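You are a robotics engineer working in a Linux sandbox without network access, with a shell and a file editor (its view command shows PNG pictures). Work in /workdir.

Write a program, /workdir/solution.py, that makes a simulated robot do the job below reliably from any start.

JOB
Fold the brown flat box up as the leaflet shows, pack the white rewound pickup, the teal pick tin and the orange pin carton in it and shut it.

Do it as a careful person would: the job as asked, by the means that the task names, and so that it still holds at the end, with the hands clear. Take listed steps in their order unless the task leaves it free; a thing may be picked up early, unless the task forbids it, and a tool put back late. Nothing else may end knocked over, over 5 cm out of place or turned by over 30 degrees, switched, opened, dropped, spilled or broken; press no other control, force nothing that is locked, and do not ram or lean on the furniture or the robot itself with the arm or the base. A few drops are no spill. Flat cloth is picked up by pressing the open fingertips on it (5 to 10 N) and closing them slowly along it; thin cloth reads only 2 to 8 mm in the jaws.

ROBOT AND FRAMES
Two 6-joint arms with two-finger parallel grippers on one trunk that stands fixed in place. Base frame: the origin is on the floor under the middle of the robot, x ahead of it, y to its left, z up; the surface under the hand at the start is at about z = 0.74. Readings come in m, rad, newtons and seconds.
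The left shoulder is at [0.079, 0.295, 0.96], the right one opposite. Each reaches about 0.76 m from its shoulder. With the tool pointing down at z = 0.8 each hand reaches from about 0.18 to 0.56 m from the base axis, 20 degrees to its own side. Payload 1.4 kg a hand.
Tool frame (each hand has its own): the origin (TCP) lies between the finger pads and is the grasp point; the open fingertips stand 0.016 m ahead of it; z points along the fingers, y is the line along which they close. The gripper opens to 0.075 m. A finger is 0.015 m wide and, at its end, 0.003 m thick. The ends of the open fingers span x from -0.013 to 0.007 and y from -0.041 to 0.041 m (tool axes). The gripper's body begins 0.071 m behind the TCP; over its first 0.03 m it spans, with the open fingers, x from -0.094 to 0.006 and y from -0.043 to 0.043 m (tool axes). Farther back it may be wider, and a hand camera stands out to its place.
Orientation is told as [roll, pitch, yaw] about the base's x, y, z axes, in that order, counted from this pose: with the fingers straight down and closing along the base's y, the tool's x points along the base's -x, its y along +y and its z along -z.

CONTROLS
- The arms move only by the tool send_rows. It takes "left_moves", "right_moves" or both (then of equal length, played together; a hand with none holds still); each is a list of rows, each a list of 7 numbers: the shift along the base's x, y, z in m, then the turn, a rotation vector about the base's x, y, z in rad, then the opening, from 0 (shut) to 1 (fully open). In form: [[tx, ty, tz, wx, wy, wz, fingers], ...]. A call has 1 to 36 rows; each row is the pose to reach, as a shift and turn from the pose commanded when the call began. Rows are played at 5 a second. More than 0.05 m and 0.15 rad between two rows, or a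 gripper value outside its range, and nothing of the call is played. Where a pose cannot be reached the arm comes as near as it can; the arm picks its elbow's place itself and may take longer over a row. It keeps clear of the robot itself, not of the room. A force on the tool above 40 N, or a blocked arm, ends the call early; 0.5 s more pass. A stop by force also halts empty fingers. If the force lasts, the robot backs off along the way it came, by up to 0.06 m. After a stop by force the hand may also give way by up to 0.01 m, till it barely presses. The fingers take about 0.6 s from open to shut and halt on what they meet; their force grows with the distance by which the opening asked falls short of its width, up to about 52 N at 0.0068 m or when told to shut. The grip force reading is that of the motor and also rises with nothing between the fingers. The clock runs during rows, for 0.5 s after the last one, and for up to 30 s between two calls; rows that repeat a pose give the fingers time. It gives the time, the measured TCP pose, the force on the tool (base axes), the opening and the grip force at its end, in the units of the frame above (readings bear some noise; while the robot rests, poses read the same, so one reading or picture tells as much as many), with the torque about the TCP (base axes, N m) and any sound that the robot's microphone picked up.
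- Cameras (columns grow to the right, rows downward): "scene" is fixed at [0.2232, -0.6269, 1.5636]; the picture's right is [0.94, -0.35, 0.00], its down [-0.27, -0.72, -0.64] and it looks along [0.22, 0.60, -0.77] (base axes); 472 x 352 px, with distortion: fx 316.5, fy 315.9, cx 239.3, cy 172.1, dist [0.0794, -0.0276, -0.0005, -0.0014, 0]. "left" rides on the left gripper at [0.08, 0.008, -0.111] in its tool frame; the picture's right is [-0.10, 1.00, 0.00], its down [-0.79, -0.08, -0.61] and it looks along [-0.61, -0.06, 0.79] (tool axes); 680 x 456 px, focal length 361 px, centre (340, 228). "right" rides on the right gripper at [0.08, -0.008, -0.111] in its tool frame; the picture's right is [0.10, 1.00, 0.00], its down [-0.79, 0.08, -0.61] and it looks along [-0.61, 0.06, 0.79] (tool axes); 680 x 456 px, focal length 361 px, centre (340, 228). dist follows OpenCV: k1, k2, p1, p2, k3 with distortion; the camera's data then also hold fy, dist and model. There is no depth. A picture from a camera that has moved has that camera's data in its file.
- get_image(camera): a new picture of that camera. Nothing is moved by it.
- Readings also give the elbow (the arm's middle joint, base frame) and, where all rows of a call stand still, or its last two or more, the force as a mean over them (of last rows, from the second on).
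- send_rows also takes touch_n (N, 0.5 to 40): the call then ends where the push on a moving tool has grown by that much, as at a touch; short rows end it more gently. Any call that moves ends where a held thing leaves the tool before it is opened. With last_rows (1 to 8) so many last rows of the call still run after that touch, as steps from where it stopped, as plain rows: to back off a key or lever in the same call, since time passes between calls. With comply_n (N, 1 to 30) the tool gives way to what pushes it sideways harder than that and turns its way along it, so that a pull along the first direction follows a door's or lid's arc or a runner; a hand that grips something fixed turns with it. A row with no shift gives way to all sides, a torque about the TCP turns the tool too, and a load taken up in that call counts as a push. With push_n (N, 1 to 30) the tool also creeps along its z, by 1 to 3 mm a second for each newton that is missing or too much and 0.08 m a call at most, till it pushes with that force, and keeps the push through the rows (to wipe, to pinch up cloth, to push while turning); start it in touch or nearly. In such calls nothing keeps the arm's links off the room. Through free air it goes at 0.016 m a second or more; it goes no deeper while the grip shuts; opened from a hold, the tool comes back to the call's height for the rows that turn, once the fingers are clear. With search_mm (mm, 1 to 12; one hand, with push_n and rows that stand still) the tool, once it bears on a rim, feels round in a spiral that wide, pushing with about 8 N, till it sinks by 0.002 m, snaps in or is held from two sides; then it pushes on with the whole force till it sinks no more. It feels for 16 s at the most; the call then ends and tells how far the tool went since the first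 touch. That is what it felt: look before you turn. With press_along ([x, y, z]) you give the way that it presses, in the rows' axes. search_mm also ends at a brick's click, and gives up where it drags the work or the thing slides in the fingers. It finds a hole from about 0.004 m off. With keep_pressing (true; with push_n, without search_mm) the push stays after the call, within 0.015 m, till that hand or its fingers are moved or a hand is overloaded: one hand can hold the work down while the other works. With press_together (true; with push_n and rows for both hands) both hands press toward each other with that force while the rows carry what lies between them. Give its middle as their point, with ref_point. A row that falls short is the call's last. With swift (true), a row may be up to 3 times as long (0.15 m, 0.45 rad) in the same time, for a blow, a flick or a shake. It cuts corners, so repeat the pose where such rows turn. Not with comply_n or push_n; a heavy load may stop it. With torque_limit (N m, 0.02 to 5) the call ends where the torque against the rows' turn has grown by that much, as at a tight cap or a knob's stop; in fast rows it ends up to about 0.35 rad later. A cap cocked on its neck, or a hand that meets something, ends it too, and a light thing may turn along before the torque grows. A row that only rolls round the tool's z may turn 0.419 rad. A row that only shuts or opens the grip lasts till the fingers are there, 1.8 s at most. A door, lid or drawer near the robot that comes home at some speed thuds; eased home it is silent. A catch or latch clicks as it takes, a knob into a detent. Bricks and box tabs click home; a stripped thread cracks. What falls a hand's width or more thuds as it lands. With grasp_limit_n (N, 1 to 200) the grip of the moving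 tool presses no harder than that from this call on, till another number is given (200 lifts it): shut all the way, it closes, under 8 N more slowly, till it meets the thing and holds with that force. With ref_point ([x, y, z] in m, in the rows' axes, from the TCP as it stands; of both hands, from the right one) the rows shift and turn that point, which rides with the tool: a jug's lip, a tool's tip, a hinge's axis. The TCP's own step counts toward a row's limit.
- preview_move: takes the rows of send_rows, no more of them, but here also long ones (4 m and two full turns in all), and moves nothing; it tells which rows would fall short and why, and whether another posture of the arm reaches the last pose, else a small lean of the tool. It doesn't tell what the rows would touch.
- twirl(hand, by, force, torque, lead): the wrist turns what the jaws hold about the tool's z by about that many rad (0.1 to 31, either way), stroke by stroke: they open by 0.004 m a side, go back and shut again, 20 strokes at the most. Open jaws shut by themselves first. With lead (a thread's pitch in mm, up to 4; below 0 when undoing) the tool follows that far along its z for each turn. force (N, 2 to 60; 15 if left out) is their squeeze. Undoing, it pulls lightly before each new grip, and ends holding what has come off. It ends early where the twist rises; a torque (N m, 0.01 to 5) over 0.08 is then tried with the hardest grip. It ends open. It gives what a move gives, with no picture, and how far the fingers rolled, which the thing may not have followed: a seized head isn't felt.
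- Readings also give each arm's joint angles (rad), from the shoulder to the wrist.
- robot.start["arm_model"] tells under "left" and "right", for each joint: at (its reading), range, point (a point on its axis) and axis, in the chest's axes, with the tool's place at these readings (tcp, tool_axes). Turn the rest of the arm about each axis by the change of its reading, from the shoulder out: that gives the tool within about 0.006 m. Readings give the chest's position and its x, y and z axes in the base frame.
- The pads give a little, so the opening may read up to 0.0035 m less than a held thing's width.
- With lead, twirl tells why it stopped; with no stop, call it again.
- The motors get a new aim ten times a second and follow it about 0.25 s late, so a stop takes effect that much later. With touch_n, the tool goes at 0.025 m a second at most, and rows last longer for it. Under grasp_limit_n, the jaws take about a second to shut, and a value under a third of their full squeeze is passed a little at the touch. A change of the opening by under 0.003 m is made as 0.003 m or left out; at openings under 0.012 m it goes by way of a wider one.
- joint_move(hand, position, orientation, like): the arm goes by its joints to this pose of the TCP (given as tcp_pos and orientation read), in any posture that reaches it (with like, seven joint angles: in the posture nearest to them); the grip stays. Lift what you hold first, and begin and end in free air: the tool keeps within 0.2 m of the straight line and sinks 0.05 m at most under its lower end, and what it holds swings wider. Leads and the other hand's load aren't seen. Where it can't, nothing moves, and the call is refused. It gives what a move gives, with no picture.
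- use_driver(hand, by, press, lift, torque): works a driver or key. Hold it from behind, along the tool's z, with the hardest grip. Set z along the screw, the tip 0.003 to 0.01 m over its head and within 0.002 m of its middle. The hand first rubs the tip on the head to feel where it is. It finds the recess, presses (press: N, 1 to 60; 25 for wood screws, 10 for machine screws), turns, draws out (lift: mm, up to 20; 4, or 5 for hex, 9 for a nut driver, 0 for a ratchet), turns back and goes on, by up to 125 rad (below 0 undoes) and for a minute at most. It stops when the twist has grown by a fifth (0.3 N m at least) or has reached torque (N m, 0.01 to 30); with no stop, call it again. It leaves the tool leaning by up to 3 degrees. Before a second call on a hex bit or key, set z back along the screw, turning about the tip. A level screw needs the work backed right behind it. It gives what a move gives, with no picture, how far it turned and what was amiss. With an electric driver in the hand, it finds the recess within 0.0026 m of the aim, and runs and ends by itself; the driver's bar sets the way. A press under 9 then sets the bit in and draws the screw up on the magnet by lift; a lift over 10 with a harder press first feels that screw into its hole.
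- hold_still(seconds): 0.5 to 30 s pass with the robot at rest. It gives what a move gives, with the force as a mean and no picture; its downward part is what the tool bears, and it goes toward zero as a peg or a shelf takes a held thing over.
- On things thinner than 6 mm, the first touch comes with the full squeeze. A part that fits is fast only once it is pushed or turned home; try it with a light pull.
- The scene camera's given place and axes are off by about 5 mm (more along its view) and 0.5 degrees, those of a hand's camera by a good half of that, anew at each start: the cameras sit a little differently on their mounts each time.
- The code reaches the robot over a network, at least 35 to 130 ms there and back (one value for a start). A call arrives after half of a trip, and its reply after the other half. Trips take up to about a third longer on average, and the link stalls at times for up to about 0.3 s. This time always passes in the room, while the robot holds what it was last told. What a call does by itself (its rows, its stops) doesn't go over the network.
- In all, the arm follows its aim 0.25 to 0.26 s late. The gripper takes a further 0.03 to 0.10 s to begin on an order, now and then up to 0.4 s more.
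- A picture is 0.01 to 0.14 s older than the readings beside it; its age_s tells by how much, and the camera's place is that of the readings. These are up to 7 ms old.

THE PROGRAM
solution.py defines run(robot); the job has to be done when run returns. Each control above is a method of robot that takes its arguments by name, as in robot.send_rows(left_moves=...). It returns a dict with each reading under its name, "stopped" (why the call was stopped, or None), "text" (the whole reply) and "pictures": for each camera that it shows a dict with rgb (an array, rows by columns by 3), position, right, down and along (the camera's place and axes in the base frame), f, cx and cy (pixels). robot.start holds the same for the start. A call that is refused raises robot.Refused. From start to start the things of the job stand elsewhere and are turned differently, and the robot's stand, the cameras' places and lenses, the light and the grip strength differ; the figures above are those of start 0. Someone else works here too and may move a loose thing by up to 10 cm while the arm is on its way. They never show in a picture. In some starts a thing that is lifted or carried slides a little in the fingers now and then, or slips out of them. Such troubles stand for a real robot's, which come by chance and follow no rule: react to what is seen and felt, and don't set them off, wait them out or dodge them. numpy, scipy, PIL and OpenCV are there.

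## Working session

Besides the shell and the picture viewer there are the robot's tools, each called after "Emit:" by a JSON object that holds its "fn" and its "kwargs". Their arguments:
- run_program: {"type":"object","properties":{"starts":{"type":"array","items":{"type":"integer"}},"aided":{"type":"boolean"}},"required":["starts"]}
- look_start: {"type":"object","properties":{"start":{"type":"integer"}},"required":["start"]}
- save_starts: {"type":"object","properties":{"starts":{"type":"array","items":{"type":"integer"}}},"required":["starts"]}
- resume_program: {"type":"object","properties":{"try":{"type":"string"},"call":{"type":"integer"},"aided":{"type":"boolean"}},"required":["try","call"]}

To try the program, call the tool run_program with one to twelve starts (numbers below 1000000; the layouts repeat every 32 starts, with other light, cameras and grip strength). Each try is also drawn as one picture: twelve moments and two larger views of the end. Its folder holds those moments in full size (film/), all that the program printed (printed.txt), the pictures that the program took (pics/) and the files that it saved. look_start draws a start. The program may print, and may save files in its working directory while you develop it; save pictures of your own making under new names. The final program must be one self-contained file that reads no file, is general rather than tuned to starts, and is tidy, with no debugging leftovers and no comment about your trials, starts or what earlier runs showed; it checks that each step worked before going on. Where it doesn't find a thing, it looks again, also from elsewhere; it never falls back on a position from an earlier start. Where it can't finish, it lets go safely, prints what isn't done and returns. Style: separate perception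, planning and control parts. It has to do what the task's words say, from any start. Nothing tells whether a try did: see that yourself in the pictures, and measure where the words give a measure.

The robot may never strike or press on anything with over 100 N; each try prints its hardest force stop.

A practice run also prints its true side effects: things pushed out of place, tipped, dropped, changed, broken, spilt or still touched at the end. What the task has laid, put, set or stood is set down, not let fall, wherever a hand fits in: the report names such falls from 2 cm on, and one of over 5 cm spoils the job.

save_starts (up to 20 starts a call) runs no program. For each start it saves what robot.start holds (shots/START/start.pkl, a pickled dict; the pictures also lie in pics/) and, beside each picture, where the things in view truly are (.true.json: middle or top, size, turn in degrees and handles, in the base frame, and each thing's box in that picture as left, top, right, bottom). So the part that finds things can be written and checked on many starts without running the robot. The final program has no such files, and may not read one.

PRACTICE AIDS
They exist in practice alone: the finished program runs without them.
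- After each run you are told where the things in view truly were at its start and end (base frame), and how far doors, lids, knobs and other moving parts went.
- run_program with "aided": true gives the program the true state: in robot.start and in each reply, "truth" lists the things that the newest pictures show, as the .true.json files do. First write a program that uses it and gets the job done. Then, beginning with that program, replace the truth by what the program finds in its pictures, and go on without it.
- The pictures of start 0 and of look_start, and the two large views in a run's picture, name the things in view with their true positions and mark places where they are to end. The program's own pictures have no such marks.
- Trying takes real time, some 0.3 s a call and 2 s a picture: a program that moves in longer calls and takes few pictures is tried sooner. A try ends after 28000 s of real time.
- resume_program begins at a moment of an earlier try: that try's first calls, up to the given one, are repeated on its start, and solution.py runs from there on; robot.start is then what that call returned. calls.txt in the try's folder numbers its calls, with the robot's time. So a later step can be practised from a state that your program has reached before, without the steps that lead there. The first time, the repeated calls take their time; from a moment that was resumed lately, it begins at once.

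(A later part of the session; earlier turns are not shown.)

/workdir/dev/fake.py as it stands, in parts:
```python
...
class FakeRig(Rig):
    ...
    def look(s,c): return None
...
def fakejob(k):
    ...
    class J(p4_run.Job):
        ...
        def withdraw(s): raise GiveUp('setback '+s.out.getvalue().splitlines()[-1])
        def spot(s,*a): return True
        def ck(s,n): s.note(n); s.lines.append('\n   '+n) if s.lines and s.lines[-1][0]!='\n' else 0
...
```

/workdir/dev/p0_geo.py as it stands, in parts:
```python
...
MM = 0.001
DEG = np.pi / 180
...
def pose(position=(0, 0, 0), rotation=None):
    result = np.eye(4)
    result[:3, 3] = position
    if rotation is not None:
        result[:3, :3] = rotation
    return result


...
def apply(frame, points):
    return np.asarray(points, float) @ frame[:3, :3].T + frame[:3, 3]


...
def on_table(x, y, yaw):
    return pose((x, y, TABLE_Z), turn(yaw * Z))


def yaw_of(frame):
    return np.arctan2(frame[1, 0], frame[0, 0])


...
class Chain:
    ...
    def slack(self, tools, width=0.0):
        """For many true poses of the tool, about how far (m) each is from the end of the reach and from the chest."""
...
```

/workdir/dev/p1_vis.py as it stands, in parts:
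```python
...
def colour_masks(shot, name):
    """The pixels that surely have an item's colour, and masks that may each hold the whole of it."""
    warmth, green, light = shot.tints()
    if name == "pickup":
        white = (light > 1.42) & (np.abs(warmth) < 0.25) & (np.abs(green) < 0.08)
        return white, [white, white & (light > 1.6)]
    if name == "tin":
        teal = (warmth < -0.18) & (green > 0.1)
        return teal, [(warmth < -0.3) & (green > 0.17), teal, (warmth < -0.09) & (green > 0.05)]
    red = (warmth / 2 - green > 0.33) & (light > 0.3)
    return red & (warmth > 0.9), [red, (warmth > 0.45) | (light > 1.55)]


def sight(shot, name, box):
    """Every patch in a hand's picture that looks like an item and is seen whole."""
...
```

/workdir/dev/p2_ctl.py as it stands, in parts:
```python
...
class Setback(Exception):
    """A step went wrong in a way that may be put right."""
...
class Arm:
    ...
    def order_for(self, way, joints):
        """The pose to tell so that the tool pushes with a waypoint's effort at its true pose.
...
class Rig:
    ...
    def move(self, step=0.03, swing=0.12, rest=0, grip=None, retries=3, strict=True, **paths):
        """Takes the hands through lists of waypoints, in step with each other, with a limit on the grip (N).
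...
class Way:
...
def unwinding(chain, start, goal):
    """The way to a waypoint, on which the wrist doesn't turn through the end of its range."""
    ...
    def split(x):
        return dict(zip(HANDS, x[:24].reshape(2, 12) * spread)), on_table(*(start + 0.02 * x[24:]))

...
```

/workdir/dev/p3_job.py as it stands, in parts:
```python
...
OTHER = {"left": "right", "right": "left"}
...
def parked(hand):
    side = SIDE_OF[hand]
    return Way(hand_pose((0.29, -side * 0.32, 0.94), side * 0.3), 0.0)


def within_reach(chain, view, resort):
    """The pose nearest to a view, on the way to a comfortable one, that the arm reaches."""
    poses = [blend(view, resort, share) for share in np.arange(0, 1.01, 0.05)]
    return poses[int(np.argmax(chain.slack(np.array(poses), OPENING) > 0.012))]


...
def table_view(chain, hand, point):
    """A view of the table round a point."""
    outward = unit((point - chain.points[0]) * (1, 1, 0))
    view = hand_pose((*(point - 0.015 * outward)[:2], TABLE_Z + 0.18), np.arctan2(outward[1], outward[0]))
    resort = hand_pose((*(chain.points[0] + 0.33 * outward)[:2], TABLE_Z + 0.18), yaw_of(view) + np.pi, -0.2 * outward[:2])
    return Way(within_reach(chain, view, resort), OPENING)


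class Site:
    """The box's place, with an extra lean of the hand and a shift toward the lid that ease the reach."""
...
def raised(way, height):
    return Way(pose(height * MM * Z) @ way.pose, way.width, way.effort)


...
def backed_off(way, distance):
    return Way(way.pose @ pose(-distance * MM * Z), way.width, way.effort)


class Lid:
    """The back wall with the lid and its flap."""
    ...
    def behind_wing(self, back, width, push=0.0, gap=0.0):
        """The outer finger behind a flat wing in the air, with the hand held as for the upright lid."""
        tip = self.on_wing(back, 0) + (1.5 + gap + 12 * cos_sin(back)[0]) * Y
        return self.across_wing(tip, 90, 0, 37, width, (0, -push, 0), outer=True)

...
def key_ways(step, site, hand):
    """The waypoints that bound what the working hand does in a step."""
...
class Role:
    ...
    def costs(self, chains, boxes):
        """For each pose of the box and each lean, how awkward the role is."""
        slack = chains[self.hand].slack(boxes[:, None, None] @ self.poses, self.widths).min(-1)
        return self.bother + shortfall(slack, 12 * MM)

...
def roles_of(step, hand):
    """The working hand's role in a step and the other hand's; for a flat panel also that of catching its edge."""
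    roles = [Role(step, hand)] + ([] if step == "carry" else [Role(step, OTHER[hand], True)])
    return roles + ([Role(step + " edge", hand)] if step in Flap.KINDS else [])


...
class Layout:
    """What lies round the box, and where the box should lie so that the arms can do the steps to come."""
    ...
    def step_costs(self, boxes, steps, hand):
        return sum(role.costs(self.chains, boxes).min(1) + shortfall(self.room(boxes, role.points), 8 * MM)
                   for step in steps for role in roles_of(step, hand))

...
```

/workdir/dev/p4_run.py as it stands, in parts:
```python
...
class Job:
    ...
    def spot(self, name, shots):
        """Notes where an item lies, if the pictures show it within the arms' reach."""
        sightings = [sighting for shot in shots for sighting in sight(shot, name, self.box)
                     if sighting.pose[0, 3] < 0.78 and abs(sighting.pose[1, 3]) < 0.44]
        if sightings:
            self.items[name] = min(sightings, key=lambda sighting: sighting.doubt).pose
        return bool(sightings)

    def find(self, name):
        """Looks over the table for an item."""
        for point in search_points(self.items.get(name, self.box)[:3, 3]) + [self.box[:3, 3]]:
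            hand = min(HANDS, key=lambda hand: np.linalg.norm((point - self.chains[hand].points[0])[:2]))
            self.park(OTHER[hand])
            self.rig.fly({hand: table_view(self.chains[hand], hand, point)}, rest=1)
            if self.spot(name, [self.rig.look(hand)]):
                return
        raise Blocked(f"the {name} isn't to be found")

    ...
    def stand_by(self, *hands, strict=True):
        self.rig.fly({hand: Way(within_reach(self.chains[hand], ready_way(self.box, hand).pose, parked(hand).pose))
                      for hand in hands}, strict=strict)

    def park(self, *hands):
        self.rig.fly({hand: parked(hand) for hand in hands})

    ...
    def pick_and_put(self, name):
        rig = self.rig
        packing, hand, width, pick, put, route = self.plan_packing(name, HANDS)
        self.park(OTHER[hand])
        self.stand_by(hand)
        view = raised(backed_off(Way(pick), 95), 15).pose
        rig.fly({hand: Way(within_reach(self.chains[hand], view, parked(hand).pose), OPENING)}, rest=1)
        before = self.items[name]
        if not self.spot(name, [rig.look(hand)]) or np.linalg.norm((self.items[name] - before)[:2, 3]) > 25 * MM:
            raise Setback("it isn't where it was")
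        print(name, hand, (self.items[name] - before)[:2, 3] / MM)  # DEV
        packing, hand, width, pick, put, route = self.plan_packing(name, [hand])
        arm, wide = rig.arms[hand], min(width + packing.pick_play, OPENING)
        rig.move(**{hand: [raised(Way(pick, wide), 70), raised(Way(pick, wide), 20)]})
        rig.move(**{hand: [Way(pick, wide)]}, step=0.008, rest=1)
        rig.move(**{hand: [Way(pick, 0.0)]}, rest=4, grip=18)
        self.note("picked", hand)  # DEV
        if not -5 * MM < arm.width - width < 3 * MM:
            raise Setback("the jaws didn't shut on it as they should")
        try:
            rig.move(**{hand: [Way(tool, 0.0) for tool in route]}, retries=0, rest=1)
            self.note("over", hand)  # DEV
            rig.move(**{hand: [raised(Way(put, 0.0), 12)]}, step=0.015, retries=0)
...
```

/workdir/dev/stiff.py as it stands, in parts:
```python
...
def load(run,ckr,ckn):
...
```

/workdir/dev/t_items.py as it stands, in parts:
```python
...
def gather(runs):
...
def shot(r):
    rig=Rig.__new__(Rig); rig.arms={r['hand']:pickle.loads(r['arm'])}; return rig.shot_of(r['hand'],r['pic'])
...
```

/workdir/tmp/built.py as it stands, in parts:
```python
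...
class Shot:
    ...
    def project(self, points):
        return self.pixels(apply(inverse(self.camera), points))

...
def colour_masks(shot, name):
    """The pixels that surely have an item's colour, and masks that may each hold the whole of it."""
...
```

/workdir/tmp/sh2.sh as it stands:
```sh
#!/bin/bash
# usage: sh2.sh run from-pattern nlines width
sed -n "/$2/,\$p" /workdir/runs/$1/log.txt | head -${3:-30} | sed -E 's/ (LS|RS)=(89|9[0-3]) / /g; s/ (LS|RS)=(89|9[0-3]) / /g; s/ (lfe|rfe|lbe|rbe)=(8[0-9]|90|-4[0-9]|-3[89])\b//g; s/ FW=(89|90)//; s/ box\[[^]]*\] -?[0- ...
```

```bash
cd /workdir; python3 - <<'E'
p='dev/p1_vis.py'; s=open(p).read()
old='''        white = (light > 1.42) & (np.abs(warmth) < 0.25) & (np.abs(green) < 0.08)
        return white, [white, white & (light > 1.6)]
'''
new='''        grey = (np.abs(warmth) < 0.25) & (np.abs(green) < 0.08)
        lighter = shot.light > 1.55 * cv2.medianBlur(np.uint8(shot.light), 81)  # Than what lies round it.
        return grey, [grey & (light > 1.42), grey & (light > 1.6), grey & (light > 0.8) & lighter]
'''
assert old in s; open(p,'w').write(s.replace(old,new))
p='dev/p4_run.py'; s=open(p).read()
old=s[s.index("        view = raised(backed_off(Way(pick), 95), 15).pose"):s.index("        print(name, hand, (self.items[name] - before)")]
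new='''        before, view = self.items[name], raised(backed_off(Way(pick), 95), 15).pose
        for way in (Way(within_reach(chain, view, parked(hand).pose), OPENING), table_view(chain, hand, before[:3, 3])):
            rig.fly({hand: way}, rest=1)
            if self.spot(name, [rig.look(hand)]):
                break
        if self.items[name] is before or np.linalg.norm((self.items[name] - before)[:2, 3]) > 25 * MM:
            raise Setback("it isn't where it was")
'''
s=s.replace(old,new)
s=s.replace('''        self.park(OTHER[hand])
        self.stand_by(hand)
        before, view''','''        chain = self.chains[hand]
        self.park(OTHER[hand])
        self.stand_by(hand)
        before, view''')
s=s.replace('''        rig.move(**{hand: [raised(Way(pick, wide), 70), raised(Way(pick, wide), 20)]})
''','''        rig.move(**{hand: [*unwinding(chain, arm.aim, raised(Way(pick, wide), 70)), raised(Way(pick, wide), 20)]})
''')
open(p,'w').write(s)
p='dev/fake.py'; s=open(p).read()
s=s.replace("def spot(s,*a): return True","def spot(s,n,*a): s.items[n]=s.items[n].copy(); return True")
open(p,'w').write(s)
E
cat > dev/t_white.py <<'E'
"""pickup: hits and false sightings"""
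from t_items import *
st=Counter()
for run in sorted(glob.glob('/workdir/runs/10[35]_*'))[int(sys.argv[1])::2]:
    last=None; box=on_table(5,5,0)
    for r in gather([run]):
        t=r['truth'].get('pickup'); last=t or last; s=shot(r)
        if r['box']: box=on_table(*r['box']['centre'][:2],r['box']['yaw']*DEG)
        found=[g for g in sight(s,'pickup',box) if g.pose[0,3]<.78 and abs(g.pose[1,3])<.44]
        if found and last:
            g=min(found,key=lambda g:g.doubt); e=np.linalg.norm(g.pose[:2,3]-last['centre'][:2])
            st['hit' if e<.008 else 'off']+=1
            if e>.008: print('off',r['run'],r['i'],round(e*1000),round(g.doubt*1000,1),t is not None)
            if r['run']=='105_start37' and r['i']>260: print('  37',r['i'],round(e*1000,1))
print(st)
E
cd dev; (python3 t_white.py 0 > ../tmp/w0.txt 2>&1 &) ; python3 t_white.py 1; sleep 10; cat ../tmp/w0.txt
python3 - <<'E'
import pickle,numpy as np
np.set_printoptions(precision=2,suppress=True,linewidth=200)
log=pickle.load(open('/workdir/runs/105_start40/log.pkl','rb'))
for i in (161,162,163,165,166,167,184,195,206):
    n,k,o=log[i]
    if 'left_force' in o: print(i,n,np.array(o['left_force']),np.array(o['left_joint angles']),np.array(o['left_tcp_pos'])*1000,np.array(o['left_orientation']),np.array(o['right_force']))
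print(log[184][2]['text'][:900]); print(np.array(log[184][1]['left_moves'])[:,:3]*1000)
E
```

```text
off 103_start40 208 9 1.5 True
off 103_start48 98 11 1.0 True
off 103_start48 118 10 1.0 True
off 103_start48 330 12 0.7 True
off 103_start51 13 15 0.6 True
off 103_start51 264 16 0.6 True
off 103_start51 274 16 0.6 True
off 103_start51 278 16 0.6 True
off 103_start51 287 8 0.7 True
off 103_start51 317 9 0.9 True
off 103_start51 320 10 0.7 True
off 103_start51 336 10 0.6 True
off 103_start51 339 9 0.6 True
off 103_start51 342 10 0.7 True
off 103_start51 348 12 0.6 True
off 103_start51 351 8 0.8 True
off 103_start51 518 14 0.8 True
off 103_start51 550 11 0.7 True
off 103_start51 553 15 0.9 True
off 103_start51 573 12 0.8 True
off 103_start51 576 15 0.8 True
off 103_start51 617 13 0.8 True
off 103_start51 628 14 0.7 True
off 103_start51 681 8 0.7 True
off 103_start56 18 9 1.0 True
off 105_start39 3 11 0.9 True
off 105_start39 16 11 1.1 True
off 105_start39 18 11 0.9 True
off 105_start39 20 11 1.0 True
off 105_start39 295 14 0.5 True
off 105_start41 5 10 0.9 True
off 105_start41 9 10 0.8 True
off 105_start41 13 10 0.8 True
off 105_start41 20 12 0.9 True
off 105_start41 22 9 0.9 True
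off 105_start41 24 9 1.0 True
off 105_start41 261 9 0.6 True
off 105_start41 270 9 0.7 True
off 105_start41 274 344 2.1 True
off 105_start41 302 8 0.7 True
off 105_start52 3 13 0.9 True
off 105_start52 16 12 1.2 True
off 105_start52 18 15 1.0 True
off 105_start52 30 16 1.1 True
off 105_start52 48 18 1.2 True
off 105_start52 51 19 1.2 True
off 105_start52 296 18 0.5 True
off 105_start52 305 11 0.7 True
off 105_start52 337 11 0.7 True
off 105_start60 22 15 1.2 True
off 105_start60 51 12 1.1 True
off 105_start60 69 11 1.1 True
off 105_start60 103 13 1.0 True
off 105_start60 123 10 1.0 True
off 105_start60 264 9 0.8 True
off 105_start60 343 8 0.7 True
Counter({'hit': 118, 'off': 56})
off 103_start33 26 8 1.5 True
off 103_start33 60 9 1.1 True
off 103_start33 255 8 0.5 True
off 103_start44 3 12 1.0 True
off 103_start44 16 14 1.0 True
off 103_start44 18 15 1.0 True
off 103_start44 20 13 0.9 True
off 103_start44 24 11 1.0 True
off 103_start44 26 12 1.3 True
off 103_start44 268 11 0.5 True
off 103_start44 277 10 0.6 True
off 103_start44 281 9 1.0 True
off 103_start44 320 12 0.7 True
off 103_start44 323 12 0.6 True
off 103_start47 13 14 0.6 True
off 103_start47 16 18 1.0 True
off 103_start47 18 20 0.9 True
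off 103_start47 296 14 0.5 True
off 103_start47 305 19 0.7 True
off 103_start47 334 21 0.7 True
off 103_start47 337 21 0.7 True
off 103_start49 13 27 0.5 True
off 103_start49 16 26 1.0 True
off 103_start49 40 27 0.5 True
off 103_start49 43 27 1.1 True
off 103_start49 363 28 0.5 True
off 103_start49 372 25 0.7 True
off 103_start49 401 24 0.6 True
off 103_start49 404 25 0.6 True
off 103_start52 3 13 1.0 True
off 103_start52 16 12 1.1 True
off 103_start52 18 14 1.0 True
off 103_start52 30 16 1.1 True
off 103_start52 45 17 1.1 True
off 103_start52 48 18 1.2 True
off 103_start52 270 17 0.6 True
off 103_start52 279 10 0.6 True
off 103_start52 290 9 0.8 True
off 103_start52 293 10 0.8 True
off 103_start52 302 10 0.9 True
off 103_start52 314 9 0.7 True
off 103_start52 323 12 1.0 True
off 103_start52 326 10 0.7 True
off 105_start35 5 11 1.1 True
off 105_start35 20 11 1.1 True
off 105_start35 22 9 1.0 True
off 105_start35 266 8 0.6 True
off 105_start35 279 9 0.7 True
off 105_start35 308 9 0.7 True
off 105_start35 311 9 0.7 True
off 105_start37 5 13 0.9 True
off 105_start37 20 13 1.1 True
off 105_start37 22 12 1.2 True
off 105_start37 59 10 1.0 True
off 105_start37 77 9 1.0 True
off 105_start37 103 11 1.0 True
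off 105_start37 123 11 0.9 True
off 105_start37 126 11 1.1 True
off 105_start37 137 10 1.2 True
off 105_start37 268 10 0.5 True
  37 268 9.8
off 105_start37 277 11 0.7 True
  37 277 10.9
off 105_start37 280 11 0.8 True
  37 280 11.4
off 105_start37 291 11 0.7 True
  37 291 10.6
off 105_start37 295 10 0.5 True
  37 295 9.9
off 105_start37 304 11 0.6 True
  37 304 10.6
off 105_start37 308 10 0.5 True
  37 308 9.7
off 105_start37 317 11 0.7 True
  37 317 10.7
off 105_start37 321 10 0.6 True
  37 321 10.1
off 105_start37 338 11 0.7 True
  37 338 11.0
off 105_start37 342 12 0.5 True
  37 342 12.1
off 105_start43 22 10 1.0 True
off 105_start43 24 11 1.0 True
off 105_start43 262 11 0.5 True
off 105_start51 13 16 0.6 True
off 105_start51 268 18 0.5 True
off 105_start51 280 18 0.7 True
off 105_start51 284 17 0.5 True
off 105_start51 293 8 0.7 True
off 105_start51 322 11 0.6 True
off 105_start51 325 8 0.7 True
off 105_start51 328 10 0.7 True
off 105_start51 334 12 0.7 True
off 105_start51 337 9 0.6 True
off 105_start56 18 9 1.0 True
Counter({'off': 84, 'hit': 42})
161 send_rows [ 1.4  0.5 -0.8] [ 0.32  0.43  0.    2.48 -0.12  1.12  0.74] [302.1 115.6 766.6] [-0.56  0.02  0.34] [-2.5 -2.9  2.4]
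162 send_rows [-2.2  6.6 29.3] [ 0.31  0.48  0.    2.48 -0.16  1.1   0.74] [299.9 115.  756.2] [-0.57  0.04  0.33] [-2.  -1.4  7.6]
163 send_rows [-3.1 11.2 31.4] [ 0.31  0.48  0.    2.48 -0.16  1.1   0.74] [301.7 114.1 758.3] [-0.58  0.04  0.33] [ 8.2 -4.5  4.4]
165 send_rows [-3.1  8.8 28.7] [ 0.31  0.48  0.    2.48 -0.16  1.1   0.74] [301.7 114.  758.2] [-0.58  0.04  0.33] [ 7.2 -0.9  7.4]
166 send_rows [-2.7  8.7 28.7] [ 0.31  0.48  0.    2.48 -0.16  1.1   0.74] [301.6 113.9 758.3] [-0.58  0.04  0.33] [ -3.2 -13.3  -2.6]
167 hold_still [-3.4  8.3 28.7] [ 0.31  0.48  0.    2.48 -0.16  1.1   0.74] [301.6 113.9 758.3] [-0.58  0.04  0.33] [ 1.3 -9.3 -2.7]
184 send_rows [-0.1  0.2  3. ] [ 0.43  0.4   0.    2.51 -0.18  1.31  0.96] [305.9 102.5 762.1] [-0.48 -0.04  0.48] [-1.4 -0.8  1.1]
195 send_rows [-1.   4.3 11.2] [ 0.43  0.41  0.    2.5  -0.19  1.31  0.97] [309.3  98.9 761.2] [-0.49 -0.04  0.49] [0.5 1.2 0.1]
206 send_rows [-2.9  4.3 11.2] [ 0.44  0.41  0.    2.5  -0.18  1.32  0.97] [306.9  99.4 761.1] [-0.48 -0.04  0.49] [ 0.1 -0.2 -0.4]
time: 579.0
left_tcp_pos: [0.3059, 0.1025, 0.7621]
left_orientation: [-0.483, -0.038, 0.485]
left_force: [-0.1, 0.2, 3.0]
left_wrist_torque: [-0.04, 0.08, -0.01]
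left_width: 0.0
left_gripper_force: 0.1
left_joint angles: [0.428, 0.4, 0.0, 2.508, -0.18, 1.311, 0.958]
left_elbow: [0.1721, 0.2491, 1.2031]
right_tcp_pos: [0.2937, -0.0561, 0.8054]
right_orientation: [-0.068, -0.361, 2.602]
right_force: [-1.4, -0.8, 1.1]
right_wrist_torque: [-0.02, -0.08, -0.01]
right_width: 0.0
right_gripper_force: 42.1
right_joint angles: [0.747, 0.433, 0.0, 2.014, 0.73, 1.204, -1.848]
right_elbow: [0.1558, -0.2109, 1.1999]
left joints allow a turn about the tool's z of: [3.142, -1.047]
right joints allow a turn about the tool's z of: [4.014, -0.175]
chest position: [0.0, -0.0001, 0.9601]
chest axes: [[1.0, 0.0, 0.0], [0.0, 1.0, 0.0], [0.0, 0.0, 1.0]]
stops so far: 1, the hardest at 44 N
stopped in row 11 (l
[[  24.53  -15.     -8.2 ]
 [  48.91  -29.85  -16.43]
 [  73.14  -44.59  -24.66]
 [  97.26  -59.26  -32.87]
 [ 121.32  -73.89  -41.02]
 [ 120.57  -73.53  -71.  ]
 [ 119.54  -73.05 -100.97]
 [ 118.3   -72.46 -130.85]
 [ 117.73  -72.19 -143.04]
 [ 113.5   -66.38 -147.48]
 [ 109.15  -60.46 -151.68]
 [ 104.67  -54.46 -155.67]
 [ 100.07  -48.36 -159.42]]
```

```bash
cd /workdir; python3 - <<'E'
import pickle,numpy as np,glob,re
for d in sorted(glob.glob('runs/105_*')):
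    log=pickle.load(open(d+'/log.pkl','rb')); cks=[l.split() for l in open(d+'/cks.txt')]
    cks=[(n,int(i)) for n,i in cks if n not in('r130','over','s0','turn')]+[('end',len(log))]
    out=[]
    for (n,a),(m,b) in zip(cks,cks[1:]):
        F=[max(np.linalg.norm(o['left_force']),np.linalg.norm(o['right_force'])) for _,_,o in log[a:b] if 'left_force' in o]
        if F and max(F)>24: out.append(f'{n[:-2]}:{max(F):.0f}')
    print(d[-7:],' '.join(out))
E
python3 - <<'E'
import sys; sys.path.insert(0,'/workdir/dev')
from t_items import *
r=[r for r in gather(['/workdir/runs/105_start41']) if r['i']==274][0]; s=shot(r); sure,masks=colour_masks(s,'pickup')
box=on_table(*r['box']['centre'][:2],r['box']['yaw']*DEG)
im=np.uint8(s.rgb[...,::-1]).copy()
for g in sight(s,'pickup',box):
    print(g.pose[:3,3],g.doubt); cv2.polylines(im,[cv2.convexHull(np.int32(s.project(apply(g.pose,ITEMS['pickup'].coloured))))],True,(0,0,255))
cv2.imwrite('/workdir/tmp/m.png',np.hstack([im[::-1,::-1],np.uint8(np.stack(masks,-1)*255)[::-1,::-1]]))
E
```

```text
start35 side12:30 side11:28 catch8:28 roll7:31 lip6:32
start36 side12:28 side11:27 catch8:25 roll7:28 lip6:26
start37 side12:29 side11:29 catch8:29 roll7:30 lip6:29
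start39 side12:26 side11:27 catch8:27 roll7:29 lip6:29
start40 side12:29 side11:32 ears9:26 catch8:33
start41 side12:27 side11:26 catch8:28 roll7:30 lip6:29
start43 side12:26 side11:27 catch8:29 roll7:29 lip6:27
start46 side12:25 side11:27 catch8:27 roll7:30 lip6:27
start51 side12:26 side11:27 catch8:29 roll7:28 lip6:30
start52 side12:31 side11:29 catch8:30 roll7:30 lip6:28
start56 side12:32 side11:26 catch8:29 catch8:28 roll7:28 lip6:28
start60 side12:26 side11:27 catch8:28 roll7:32 lip6:28 shut1:24
[ 0.7 -0.   0.7] 0.002053150526231996
```

View /workdir/tmp/m.png

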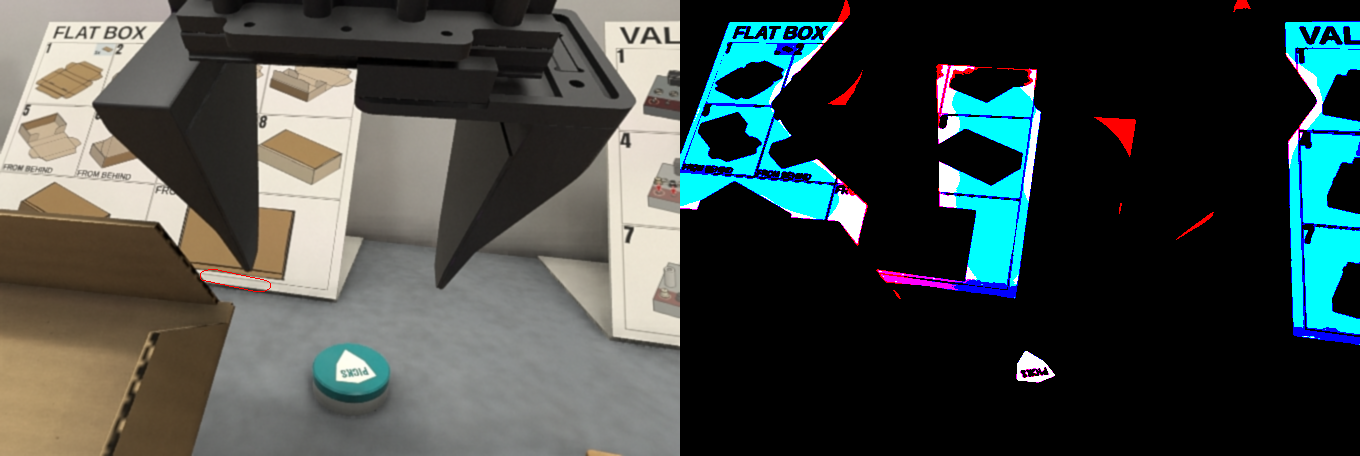

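```bash
cd /workdir; python3 - <<'E'
p='dev/p1_vis.py'; s=open(p).read()
old=s[s.index("        lighter = shot.light > 1.55"):s.index('    if name == "tin":')]
new='''        stands_out = (light > 1.42) | (shot.light > 1.55 * cv2.medianBlur(np.uint8(shot.light), 81))
        # The lowest bound serves where so much paper is in view that it has been taken for the mat.
        return grey & stands_out, [grey & (light > bound) for bound in (0.75, 1.42, 1.6)]
'''
open(p,'w').write(s.replace(old,new))
p='dev/t_white.py'; s=open(p).read()
s=s.replace("e<.008","e<.035").replace("e>.008","e>.035").replace("'/workdir/runs/10[35]_*'))","'/workdir/runs/10[35]_*')+glob.glob('/workdir/runs/089_*'))")
open(p,'w').write(s)
E
cd dev; (python3 t_white.py 0 > ../tmp/w0.txt 2>&1 &) ; python3 t_white.py 1 | tr '\n' ';'; sleep 10; cat ../tmp/w0.txt | tr '\n' ';'
```

```text
Counter({'hit': 219});  37 268 9.8;  37 277 10.9;  37 280 11.4;  37 291 10.6;  37 295 9.9;  37 304 10.6;  37 308 9.7;  37 317 10.7;  37 321 10.1;  37 338 11.0;  37 342 12.3;Counter({'hit': 180});
```

```bash
cd /workdir; python3 - <<'E'
import pickle,numpy as np,glob,re
np.set_printoptions(precision=2,suppress=True,linewidth=200)
for d in sorted(glob.glob('runs/105_*'))+['runs/103_start40']:
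    log=pickle.load(open(d+'/log.pkl','rb')); cks=dict(l.split() for l in open(d+'/cks.txt'))
    i=int(cks['roll7_0'])+1; o=log[i][2]
    h=max(('left','right'),key=lambda h:np.linalg.norm(o[h+'_force'])) if 'start40' not in d else 'left'
    print(d[-11:],h,np.array(o[h+'_force']),np.array(o[h+'_joint angles']),np.array(o[h+'_tcp_pos']))
E
tmp/sh2.sh 105_start60 "^shut" 44 150; tmp/sh2.sh 105_start39 "^wing" 40 130 | grep -v "^\[" ; tmp/sh2.sh 105_start51 "^pickup left" 8 150;  tmp/sh2.sh 105_start56 "^catch" 18 130
```

```text
105_start35 right [ 1.1 -3.9 26.2] [0.54 0.82 0.   1.64 0.42 1.22 0.17] [ 0.4  -0.02  0.76]
105_start36 right [ 1.8 -2.  24.2] [0.64 0.9  0.   1.48 0.41 1.26 0.21] [0.41 0.03 0.76]
105_start37 right [ 0.5 -1.4 23.7] [ 0.46  0.85  0.    1.57  0.55  1.18 -0.26] [ 0.42 -0.07  0.75]
105_start39 right [ 1.4 -2.8 23.2] [0.67 1.06 0.   1.16 0.64 1.24 0.17] [0.42 0.06 0.75]
105_start40 left [-0.1  0.2  3. ] [ 0.43  0.4   0.    2.51 -0.18  1.31  0.96] [0.31 0.1  0.76]
105_start41 right [-0.8 -2.7 26. ] [0.61 0.89 0.   1.51 0.41 1.21 0.23] [0.4  0.02 0.76]
105_start43 right [ 0.2 -2.6 22. ] [0.6  0.89 0.   1.5  0.45 1.27 0.19] [0.41 0.01 0.76]
105_start46 right [ 1.4 -1.6 25.2] [ 0.33  0.8   0.    1.67  0.56  1.12 -0.3 ] [ 0.41 -0.12  0.76]
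105_start51 right [ 1.4 -2.5 25.8] [0.57 0.9  0.   1.49 0.5  1.22 0.15] [ 0.41 -0.    0.75]
105_start52 right [ 2.3 -2.6 26.4] [0.73 0.9  0.   1.48 0.43 1.24 0.2 ] [0.37 0.06 0.76]
105_start56 right [ 1.9 -3.2 25.3] [0.71 0.81 0.   1.67 0.34 1.29 0.33] [0.36 0.03 0.75]
105_start60 right [ 0.4 -0.4 24.5] [0.56 0.84 0.   1.59 0.38 1.16 0.17] [0.41 0.   0.76]
103_start40 left [-3.9 10.3 37.7] [ 0.43  0.41  0.    2.52 -0.17  1.33  0.95] [0.3  0.11 0.76]
shut left 0
[306] 981s held: top=84 IW=95 BW=40 lw=95 rw=95 |r [88.0,-50.3,43.1] P[1.2,-0.9,-12.8] w0
[308] 986s upright: top=84 IW=95 BW=91 lid=14 flap=73 lw=95 rw=95 |l [-11.8,-5.1,116.0] P[-0.2,-2.4,0.4] w75 |r [88.4,-49.3,43.2] P[-0.3,1.7,-13.7] w0
[309] 989s over: top=84 IW=95 BW=91 lid=54 flap=73 lw=95 rw=95 |l [-10.7,-30.4,84.3] P[-0.0,-1.2,-2.0] w75 |r [87.3,-50.4,43.1] P[2.2,-0.5,-11.9] w0
[310] 991s bent [-1.5 -5.2 -2.8] 1.5: top=84 IW=95 BW=90 lid=48 flap=124 lw=95 rw=95 |l [-10.5,-8.5,77.2] P[0.3,-0.1,-2.1] w43
[311] 992s bent [-1.1 -4.7 -2.3] 0.2: top=84 IW=95 BW=90 lid=48 flap=124 lw=95 rw=95 |l [-10.9,-9.0,76.6] P[-0.0,-1.4,-1.5] w43
[312] 993s bent [-1.1 -4.8 -2.4] 0.0: top=84 IW=95 BW=90 lid=48 flap=124 lw=95 rw=95 |l [-10.9,-8.9,76.7] P[0.2,-1.4,-2.0] w43
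   resumed 0
[314] 996s blocked [ -1.8 -11.   -6.7] 0.0: top=84 IW=95 BW=87 lid=52 flap=120 lw=95 rw=95 |l [-10.2,-6.7,70.5] P[0.6,-3.3,-2.8] w43
[316] 1000s bent [ -2.3 -18.3  -5. ] 1.5: top=84 IW=95 BW=90 lid=32 flap=124 lw=95 rw=95 |l [-9.7,4.9,82.4] P[0.1,-3.2,-0.6] w41
   resumed 0
[318] 1004s blocked [ -2.6 -18.2  -6.1] 0.0: top=84 IW=95 BW=90 lid=29 flap=116 lw=95 rw=95 |l [-9.4,4.8,83.4] P[-0.5,-5.5,0.0] w42
[320] 1008s bent [ -3.5 -23.6  -3.4] 1.5: top=84 IW=95 BW=91 lid=22 flap=124 lw=95 rw=95 |l [-8.5,10.5,83.7] P[-0.3,-4.4,0.5] w40
[321] 1009s bent [ -3.2 -22.2  -3.1] 0.0: top=84 IW=95 BW=91 lid=22 flap=124 lw=95 rw=95 |l [-8.8,9.1,83.4] P[-0.1,-6.1,0.8] w41
[322] 1010s bent [ -3.2 -22.3  -3. ] 0.0: top=84 IW=95 BW=91 lid=22 flap=124 lw=95 rw=95 |l [-8.8,9.2,83.3] P[-0.1,-6.1,0.9] w41
[323] 1011s blocked [ -4.1 -20.2  -8. ] 0.0: top=84 IW=95 BW=91 lid=34 flap=124 lw=95 rw=95 |l [-7.9,2.3,75.8] P[-0.1,-6.0,-0.6] w41
[325] 1016s bent [ -4.  -26.5   0.4] 1.5: top=84 IW=95 BW=91 lid=18 flap=131 lw=95 rw=95 |l [-8.0,13.7,82.9] P[-0.4,-4.6,0.7] w41
[326] 1017s bent [ -4.2 -25.3   0.4] 0.0: top=84 IW=95 BW=91 lid=19 flap=131 lw=95 rw=95 |l [-7.8,12.5,82.8] P[-0.7,-6.1,1.5] w41
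[327] 1018s bent [ -4.2 -25.3   0.3] 0.0: top=84 IW=95 BW=91 lid=19 flap=131 lw=95 rw=95 |l [-7.8,12.5,82.9] P[-0.6,-6.1,1.4] w41
[328] 1019s bent [ -4.8 -21.6  -5. ] 0.0: top=84 IW=95 BW=91 lid=33 flap=132 lw=95 rw=95 |l [-7.2,3.7,74.8] P[-0.9,-6.4,1.5] w41
[329] 1020s blocked [ -2.3 -14.5  -6.6] 0.0: top=84 IW=95 BW=91 lid=41 flap=133 lw=95 rw=95 |l [-9.7,-4.8,69.2] P[-0.6,-4.4,-0.7] w41
shut: the flap doesn't go into the box
[330] 1023s setback: top=84 IW=95 BW=91 lid=37 flap=130 lw=95 rw=95 |l [-11.5,-8.2,82.1] P[-1.1,-3.8,4.5] w52 |r [85.7,-50.0,42.0] P[9.3,-2.4,-7.5] w0
  [340] fit shut l n216 s0.98 d[-24.6,-28.4,-1.9] 21.1 BW?=47/50 lid?=30/27/89 rw=100/95
  [343] fit shut l n252 s0.98 d[1.4,0.9,-0.1] -0.1 BW?=48/50 lid?=28/27 lw=103/95 flap=71/78
shut left 1
[344] 1075s held: top=84 IW=95 BW=49 flap=78 lw=95 rw=95 |r [87.4,-49.0,42.1] P[2.8,-1.3,-10.5] w0
[346] 1079s upright: top=84 IW=95 lid=53 flap=78 lw=95 rw=95 |l [-13.4,-30.6,88.0] P[-0.1,-1.2,-1.3] w75 |r [87.8,-48.6,42.3] P[2.5,0.4,-10.9] w0
[347] 1081s over: top=84 IW=95 lid=59 flap=78 lw=95 rw=95 |l [-13.0,-33.3,84.3] P[0.1,-0.5,-1.7] w75 |r [87.3,-49.1,42.2] P[2.6,-1.0,-10.9] w0
[348] 1083s bent [ 0.6 -0.4  0.2] 1.5: top=84 IW=95 BW=84 lid=69 flap=113 lw=95 rw=95 |l [-12.6,-15.2,72.4] P[0.1,1.6,-1.3] w40
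[349] 1084s bent [ 0.9 -0.6  0.7] 1.4: top=84 IW=95 BW=83 lid=69 flap=113 lw=95 rw=95 |l [-12.9,-15.0,71.9] P[-0.4,1.1,0.0] w40
[350] 1085s bent [0.7 0.3 0.3] 1.2: top=84 IW=95 BW=83 lid=69 flap=113 lw=95 rw=95 |l [-12.7,-15.9,72.3] P[-0.1,1.0,-1.1] w40
[351] 1085s bent [ 0.6 -0.7 -0.5] 1.3: top=84 IW=95 BW=84 lid=74 flap=113 lw=95 rw=94 |l [-12.6,-18.0,64.7] P[0.8,2.1,-2.7] w40
[352] 1087s bent [ 0.1 -1.5 -0.9] 1.1: top=84 IW=95 BW=85 lid=76 flap=115 lw=95 rw=94 |l [-12.1,-18.4,60.9] P[0.1,0.8,-1.9] w40
[353] 1088s dipped [-0.3 -1.1 -0.8]: top=84 IW=95 BW=85 lid=79 flap=116 lw=95 rw=94 |l [-11.7,-19.9,56.5] P[-0.1,0.4,-1.6] w39
[356] 1092s low [-0.6  0.7 -0.7]: top=84 IW=95 BW=86 lid=83 flap=115 lw=95 rw=94 |l [-11.4,-22.3,51.0] P[-0.1,1.3,-2.3] w39
[357] 1096s peeled: top=84 IW=95 BW=87 lid=88 flap=90 lw=95 rw=94 |l [-13.2,-26.4,50.6] P[-1.2,-2.8,0.7] w57
[358] 1097s pressed: top=84 IW=95 BW=87 lid=96 flap=83 lw=94 rw=94 |l [-15.0,-28.1,46.0] P[-0.1,-2.9,-6.5] w62
[360] 1106s shut: top=84 IW=95 BW=87 lid=95 flap=84 lw=94 rw=94 |l [-12.7,-36.5,118.1] P[-0.4,-0.1,1.2] w62
  [363] fit shut l n284 s0.99 d[-1.2,-8.4,-0.6] -0.5 BW?=86/87 lid?=91/95 flap=66/84
[368] 1133s end: lw=94
DONE
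wing left 0
  [216] fit wing l n202 s0.97 d[-0.3,0.2,-1.3] -0.1 BW?=43/45 lid?=1/0 lw?=93/95
carry left [420.   -1.2] -80.0
  [219] fit side l n175 s0.94 d[0.3,-0.4,0.1] 0.1 
  [227] fit wing r n182 s0.91 d[-3.3,1.9,-1.1] 0.0 
wing right 0
wing: the right hand is out of reach at [ 0.6 -0.1  0.9]
carry left [373.   22.4] -76.99999999999999
  [235] fit side l n169 s0.93 d[5.4,0.0,1.0] -0.3/88
  [243] fit wing r n183 s0.88 d[-3.4,1.8,-2.0] 0.0 BW?=42/44 lid?=1/0 rw?=2/1/88
wing right 1
  [255] fit wing r n177 s0.95 d[6.0,-2.5,-2.0] -2.7 BW?=44/46 lid?=4/2 rw?=49/49/88
  [268] fit wing r n197 s0.91 d[1.4,1.7,-1.6] 0.8 BW?=43/46 lid?=3/2 rw?=101/94/88
carry left [380.   25.6] -84.0
  [271] fit side l n166 s0.92 d[4.3,-0.8,1.6] -0.2/88
pickup left [-0.9  1.1]
[271] 899s picked: lw=92 |l [-286.4,-26.6,3.1] P[0.2,-0.8,3.4] w23
pickup: the jaws didn't shut on it as they should
[271] 899s setback: lw=92 |l [-286.4,-26.6,3.1] P[0.2,-0.8,3.4] w23 |r [298.2,-111.7,198.4] P[-0.0,0.3,3.1] w0
  [277] fit side r n193 s0.91 d[-3.5,-0.7,0.2] 0.2/88 rw=106/95
pickup left [-0.  -0.5]
[287] 929s picked: IW=87 lw=92 |l [-286.6,-24.1,4.4] P[0.4,-0.1,-1.1] w18
[288] 931s over: top=92 IW=87 BW=40 lid=1 flap=73 lw=92 |l [-59.7,6.7,61.9] P[-0.1,0.0,0.2] w18
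catch left 0
  eases catch [([0.0,0.0,0.0],np.float64(0.4)),([0.0,0.0,0.0],np.float64(0.0))]
[140] 439s touch: |l [-67.0,-135.0,3.5] P[0.8,-0.4,-9.3] w72
[141] 440s push: |l [-52.9,-135.0,4.0] P[7.0,-0.2,-2.4] w73
[142] 443s bite: |l [-52.9,-135.2,3.9] P[7.0,-0.1,-3.9] w72
[142] 443s hooked: |l [-52.9,-135.2,3.9] P[7.0,-0.1,-3.9] w72
[143] 447s up: FW=16 |l [-35.3,-40.2,77.9] P[0.0,0.0,0.1] w72
catch: the finger lost the inner wall's edge
[143] 447s setback: FW=16 |l [-35.3,-40.2,77.9] P[0.0,0.0,0.1] w72 |r [31.5,-0.9,-0.3] P[-1.5,1.8,-14.7] w0
  [151] fit catch l n168 s0.92 d[-0.4,-0.5,0.4] 0.2 FW?=15/16 LS=96/90
catch left 1
  eases catch [([0.0,0.0,0.0],np.float64(0.6)),([0.0,0.0,0.0],np.float64(0.0))]
[153] 475s hooked: FW=16 |l [-53.0,-131.5,29.8] P[6.5,0.7,1.5] w72
[154] 478s up: top=5 IW=3 |l [-50.1,-48.0,76.6] P[4.9,1.5,-1.1] w72
  [160] fit catch l n159 s0.92 d[0.8,-0.6,-0.1] -0.1 FW?=52/49 LS=98/90
carry left [347.  84.] -97.0
  [163] fit side l n174 s0.88 d[-1.2,0.4,0.3] -0.0 LS=97/90
[165] 516s gripped: FW=49 top=1 IW=1 |l [-96.7,8.1,22.5] P[-0.0,0.1,-1.2] w2
```

```bash
cd /workdir; for d in runs/105_*; do grep -E " over: .*lid=| bent " $d/log.txt | grep -v "w[0-3][0-9]$" | sed -n '/^/p' | grep -E "BW=(8|9)" | head -2 | sed -E 's/ (LS|RS|top|IW|FW|lfe|rfe|lbe|rbe)=-?[0-9]+//g; s/, /,/g; s/tip//g; s/ P\[[^]]*\]//g' | sed "s/^/${d: -2} /" | cut -c1-170; done; grep -E "fit shut" runs/105_start60/log.txt | head -2;  grep -E "fit shut" runs/105_start43/log.txt | head -1
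```

```text
35 [316] 998s bent [1.3 0.  1.3] 1.5: BW=84 lid=65 flap=115 lw=94 rw=94 box[364,-4,741] -83 t0 |l [-13.3,-14.0,72.5] w43
35 [317] 1000s bent [ 1.1 -1.9  0.1] 1.5: BW=84 lid=64 flap=120 lw=94 rw=94 box[364,-4,741] -83 t0 |l [-13.1,-12.1,73.6] w41
36 [323] 1024s bent [0.6 0.8 0.1] 1.5: BW=86 lid=64 flap=114 lw=94 rw=94 box[350,34,741] -79 t0 |l [-12.6,-14.7,74.6] w43
36 [324] 1024s bent [ 0.7 -0.9 -0.1] 1.7: BW=86 lid=64 flap=117 lw=94 rw=94 box[350,34,741] -79 t0 |l [-12.7,-13.0,74.7] w40
39 [341] 1063s bent [ 1.4 -0.3  0.1] 1.5: BW=84 lid=68 flap=117 lw=95 rw=94 box[380,22,741] -85 t0 |l [-13.4,-14.4,73.7] w40
39 [342] 1064s bent [ 1.  -3.1 -0.4] 1.4: BW=82 lid=67 flap=117 lw=95 rw=94 box[380,22,741] -85 t0 |l [-13.0,-11.7,74.2] w42
41 [307] 978s bent [0.6 1.9 1.7] 1.5: BW=84 lid=72 flap=106 lw=94 rw=94 box[388,-22,741] -85 t0 |l [-12.6,-17.3,70.9] w41
41 [308] 979s bent [0.9 0.6 1.1] 2.0: BW=84 lid=72 flap=108 lw=94 rw=94 box[388,-22,741] -85 t0 |l [-12.9,-16.0,71.4] w41
43 [319] 1018s bent [ 0.5 -3.9 -1.2] 1.5: BW=86 lid=57 flap=120 lw=94 rw=95 box[410,25,741] -87 t0 |l [-12.5,-9.6,76.0] w44
43 [320] 1019s bent [ 0.1 -4.3 -1.4] 0.5: BW=87 lid=56 flap=124 lw=94 rw=95 box[410,25,741] -87 t0 |l [-12.1,-9.2,76.3] w41
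46 [328] 1057s bent [1.8 1.7 2.4] 1.5: BW=83 lid=69 flap=110 lw=93 rw=94 box[383,-29,741] -86 t0 |l [-13.8,-15.1,71.6] w44
46 [329] 1058s bent [1.7 1.5 2.5] 1.9: BW=83 lid=69 flap=110 lw=93 rw=94 box[383,-29,741] -86 t0 |l [-13.7,-15.0,71.5] w44
51 [341] 1046s over: BW=91 lid=59 flap=73 lw=92 rw=95 box[366,-19,741] -86 t0 |l [-10.0,-31.4,83.5] w75 |r [87.0,-50.3,44.3] w0
51 [342] 1049s bent [ 1.6 -0.2  1.1] 1.5: BW=85 lid=69 flap=113 lw=92 rw=95 box[366,-19,741] -85 t0 |l [-13.6,-14.4,71.7] w42
52 [342] 1046s bent [1.4 0.4 0.3] 1.5: BW=83 lid=67 flap=112 lw=94 rw=95 box[321,57,741] -77 t0 |l [-13.4,-14.0,73.8] w43
52 [343] 1047s bent [1.6 0.3 0.5] 1.6: BW=83 lid=67 flap=112 lw=94 rw=95 box[321,57,741] -77 t0 |l [-13.6,-13.9,73.6] w43
56 [338] 1064s bent [ 0.  -8.2 -3.1] 1.5: BW=86 lid=53 flap=123 lw=94 rw=93 box[342,7,741] -83 t0 |r [12.0,-5.2,77.9] w41
56 [339] 1065s bent [ 0.2 -6.8 -2.8] 0.0: BW=87 lid=52 flap=123 lw=94 rw=93 box[342,7,741] -83 t0 |r [11.8,-6.5,77.6] w41
60 [309] 989s over: BW=91 lid=54 flap=73 lw=95 rw=95 box[367,3,741] -83 t0 |l [-10.7,-30.4,84.3] w75 |r [87.3,-50.4,43.1] w0
60 [310] 991s bent [-1.5 -5.2 -2.8] 1.5: BW=90 lid=48 flap=124 lw=95 rw=95 box[366,3,741] -82 t0 |l [-10.5,-8.5,77.2] w43
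  [305] fit shut l n254 s0.98 d[0.9, 0.2, -0.4] -0.2 lw=102/95 rw=100/95
  [340] fit shut l n216 s0.98 d[-24.6, -28.4, -1.9] 21.1 BW?=47/50 lid?=30/27 rbe=84/89 rw=100/95
  [314] fit shut l n256 s0.98 d[-1.8, 0.9, -0.3] 0.3 lw=109/94
```

```bash
cd /workdir/dev; cat > ../tmp/t39.py <<'E'
import sys; sys.path.insert(0,'/workdir/dev')
from h import *
import p4_run
from p3_job import *
class R: start=None; n=0
d=pickle.load(open('/workdir/runs/105_start39/ck_wing3_0.pkl','rb')); st=d['extra']['state']; arms=d['arms']; box=st['box']; ch=st['chains']
print(box[:2,3],yaw_of(box)/DEG,st['angles'],st['stages'])
lay=Layout(ch,st['table'],st['items'])
print([r.costs(ch,box[None]) for r in roles_of('wing','right')], lay.step_costs(box[None],('wing',),'right'))
lid=Lid(Site(box),'right'); a=arms['right']
for i,w in enumerate(key_ways('wing',Site(box),'right')+[backed_off(lid.behind_wing(43,60,gap=14),50),lid.behind_wing(43,60,gap=14)]):
    j=a.joints
    for k in range(3): o,j,m=a.order_for(w,j)
    print(i,w.pose[:3,3]*1000,round(a.chain.slack(w.pose,w.width)*1000,1),round(m*1000,1),np.round(j,2).tolist())
E
python3 ../tmp/t39.py; sed -n '/^class Chain/,$p' p0_geo.py
```

```text
[0.4 0. ] -79.9934141593728 {'left side': 90, 'left front ear': 90, 'left back ear': np.float64(82.0), 'right side': 90, 'right front ear': 90, 'right back ear': np.float64(84.0), 'front': 89.5, 'top': 81, 'inner': 98, 'left wing': np.float64(93.09604779505644), 'back': np.float64(42.61083184349072), 'lid': np.float64(1.4283169511742666)} [(('wing',), ('right',)), (('flap',), ('left', 'right')), (('shut',), ('left', 'right'))]
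[array([[113.3]]), array([[0.]])] [126.3]
0 [ 573.1 -102.3  838.9] -19.1 12.9 [0.24, 1.45, 0.04, 1.54, 0.94, -1.48]
1 [ 578.4 -131.9  878.8] -30.6 22.0 [0.18, 1.37, 0.04, 1.54, 0.93, -1.55]
2 [ 566.5 -122.4  889.8] -28.5 19.9 [0.17, 1.18, 0.44, 1.35, 0.97, -0.35]
3 [ 499.6 -115.2  871.6] 45.0 0.0 [0.25, 0.81, 1.14, 1.13, 0.94, -1.47]
4 [457.9 -91.2 871.6] 153.8 0.0 [0.5, 0.37, 1.92, 0.21, 1.68, 0.12]
5 [476.1 -45.  871.6] -16.0 31.0 [0.67, 1.12, 0.56, 1.55, 2.21, 1.83]
6 [518.1 -67.1 873.4] 5.1 0.0 [0.49, 1.04, 0.66, 1.22, 1.78, 0.44]
7 [ 583.  -131.1  874.5] -33.9 22.8 [0.18, 1.38, 0.04, 1.54, 0.93, -1.55]
8 [ 577.8 -101.4  834.6] -22.8 15.8 [0.24, 1.46, 0.04, 1.54, 0.94, -1.48]
class Chain:
    """Forward and inverse kinematics of one arm, as its motors reckon them."""

    JOINTS = [0, 1, 3, 4, 5, 6]
    BEAM_FACE, BEAM_LEVEL, BEAM_HALF, SHOULDER = 0.138, 0.823, 0.02, 0.034
    BODY_BALLS = np.array([(82, -126, 46), (-26, -90, 72)]) * MM  # x, z and radius, in the tool's frame
    FINGER_BALLS = np.array([(-65, -76, 68), (-16, -50, 56), (-5, -1, 40)]) * MM

    def __init__(self, start, hand):
        model = start["arm_model"][hand]
        chest = np.array(start["chest position"])
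        self.home = np.array(model["at"])[self.JOINTS]
        self.limits = np.array(model["range"])[self.JOINTS]
        self.points = np.array(model["point"])[self.JOINTS] + chest
        self.axes = unit(np.array(model["axis"])[self.JOINTS])
        self.tool = pose(np.array(model["tcp"]) + chest,
                         Rotation.from_matrix(np.array(model["tool_axes"]).T).as_matrix())
        self.drift = np.zeros(3)  # From the told to the true place of a hand that is near the chest.

    def links(self, joints):
        """The tool's pose and a point and the direction of each joint's axis."""
        frame, points, axes = np.eye(4), [], []
        for point, axis, change in zip(self.points, self.axes, joints - self.home):
            points.append(apply(frame, point))
            axes.append(frame[:3, :3] @ axis)
            frame = frame @ about(point, axis * change)
        return frame @ self.tool, np.array(points), np.array(axes)

    def forward(self, joints):
        return self.links(joints)[0]

    def solve(self, goal, joints):
        """The joint angles nearest to the goal, and by how much they miss it."""
        for _ in range(30):
            tool, points, axes = self.links(joints)
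            error = np.r_[goal[:3, 3] - tool[:3, 3], 0.2 * turn_vector(goal[:3, :3] @ tool[:3, :3].T)]
            if np.abs(error).max() < 2e-5:
                break
            jacobian = np.vstack([np.cross(axes, tool[:3, 3] - points).T, 0.2 * axes.T])
            step = np.linalg.solve(jacobian.T @ jacobian + 1e-5 * np.eye(6), jacobian.T @ error)
            joints = np.clip(joints + step * min(1.0, 0.4 / np.abs(step).max()), *self.limits.T)
        return joints, np.linalg.norm(error)

    def margin(self, joints):
        return np.minimum(joints - self.limits[:, 0], self.limits[:, 1] - joints).min()

    def slack(self, tools, width=0.0):
        """For many true poses of the tool, about how far (m) each is from the end of the reach and from the chest."""
        across, fingers, place = tools[..., :3, 0], tools[..., :3, 2], tools[..., :3, 3]
        wrist = place - 0.1663 * fingers - 0.044 * across - [*self.points[0, :2], self.points[1, 2]]
        outward = unit(wrist * [1, 1, 0])
        sideways = np.cross(Z, outward)
        link = unit(fingers - dot(fingers, sideways)[..., None] * sideways)
        span = wrist - 0.074 * link - 0.02 * outward
        length = np.linalg.norm(span, axis=-1)
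        forearm = np.arctan2(dot(span, outward), span[..., 2]) + 0.24 + np.arccos(
            np.clip((length ** 2 - 0.0061) / (0.5044 * length), -1, 1))
        pitch = wrap(np.arctan2(dot(link, outward), link[..., 2]) - forearm)
        roll = np.arccos(np.clip(dot(across, np.cross(sideways, link)), -1, 1))
        return np.min([0.51 - length, 0.15 * (1.5 - np.abs(pitch)), 0.15 * (2.0 - roll),
                       self.off_chest(pose(-self.drift) @ tools, width)], 0)

    def off_chest(self, tools, width):
        """For many poses that the tool is told, how far the hand stays from the robot's own body."""
        margins = []
        for (x, z, radius), spread in [*product(self.BODY_BALLS, [0]), *product(self.FINGER_BALLS, (-0.47, 0.47))]:
            centre = (tools[..., :3, 3] + x * tools[..., :3, 0] + z * tools[..., :3, 2]
                      + spread * np.asarray(width)[..., None] * tools[..., :3, 1])
            ahead, aside = centre[..., 0] - self.BEAM_FACE, np.abs(centre[..., 2] - self.BEAM_LEVEL) - self.BEAM_HALF
            beam = np.where(ahead > 0, np.hypot(ahead, np.maximum(aside, 0)), np.maximum(ahead, aside))
            shoulder = np.linalg.norm(centre[..., :2] - self.points[0, :2], axis=-1) - self.SHOULDER
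            margins.append(np.minimum(beam, shoulder) - radius)
        return np.min(margins, 0)

    def way_off_chest(self, tool, width):
        """The least shift that keeps the hand off the robot's body."""
        gap, *nearby = self.off_chest(np.array([pose(shift) @ tool for shift in (0 * X, MM * X, MM * Y, MM * Z)]), width)
        return max(3 * MM - gap, 0) * unit(np.array(nearby) - gap)
```

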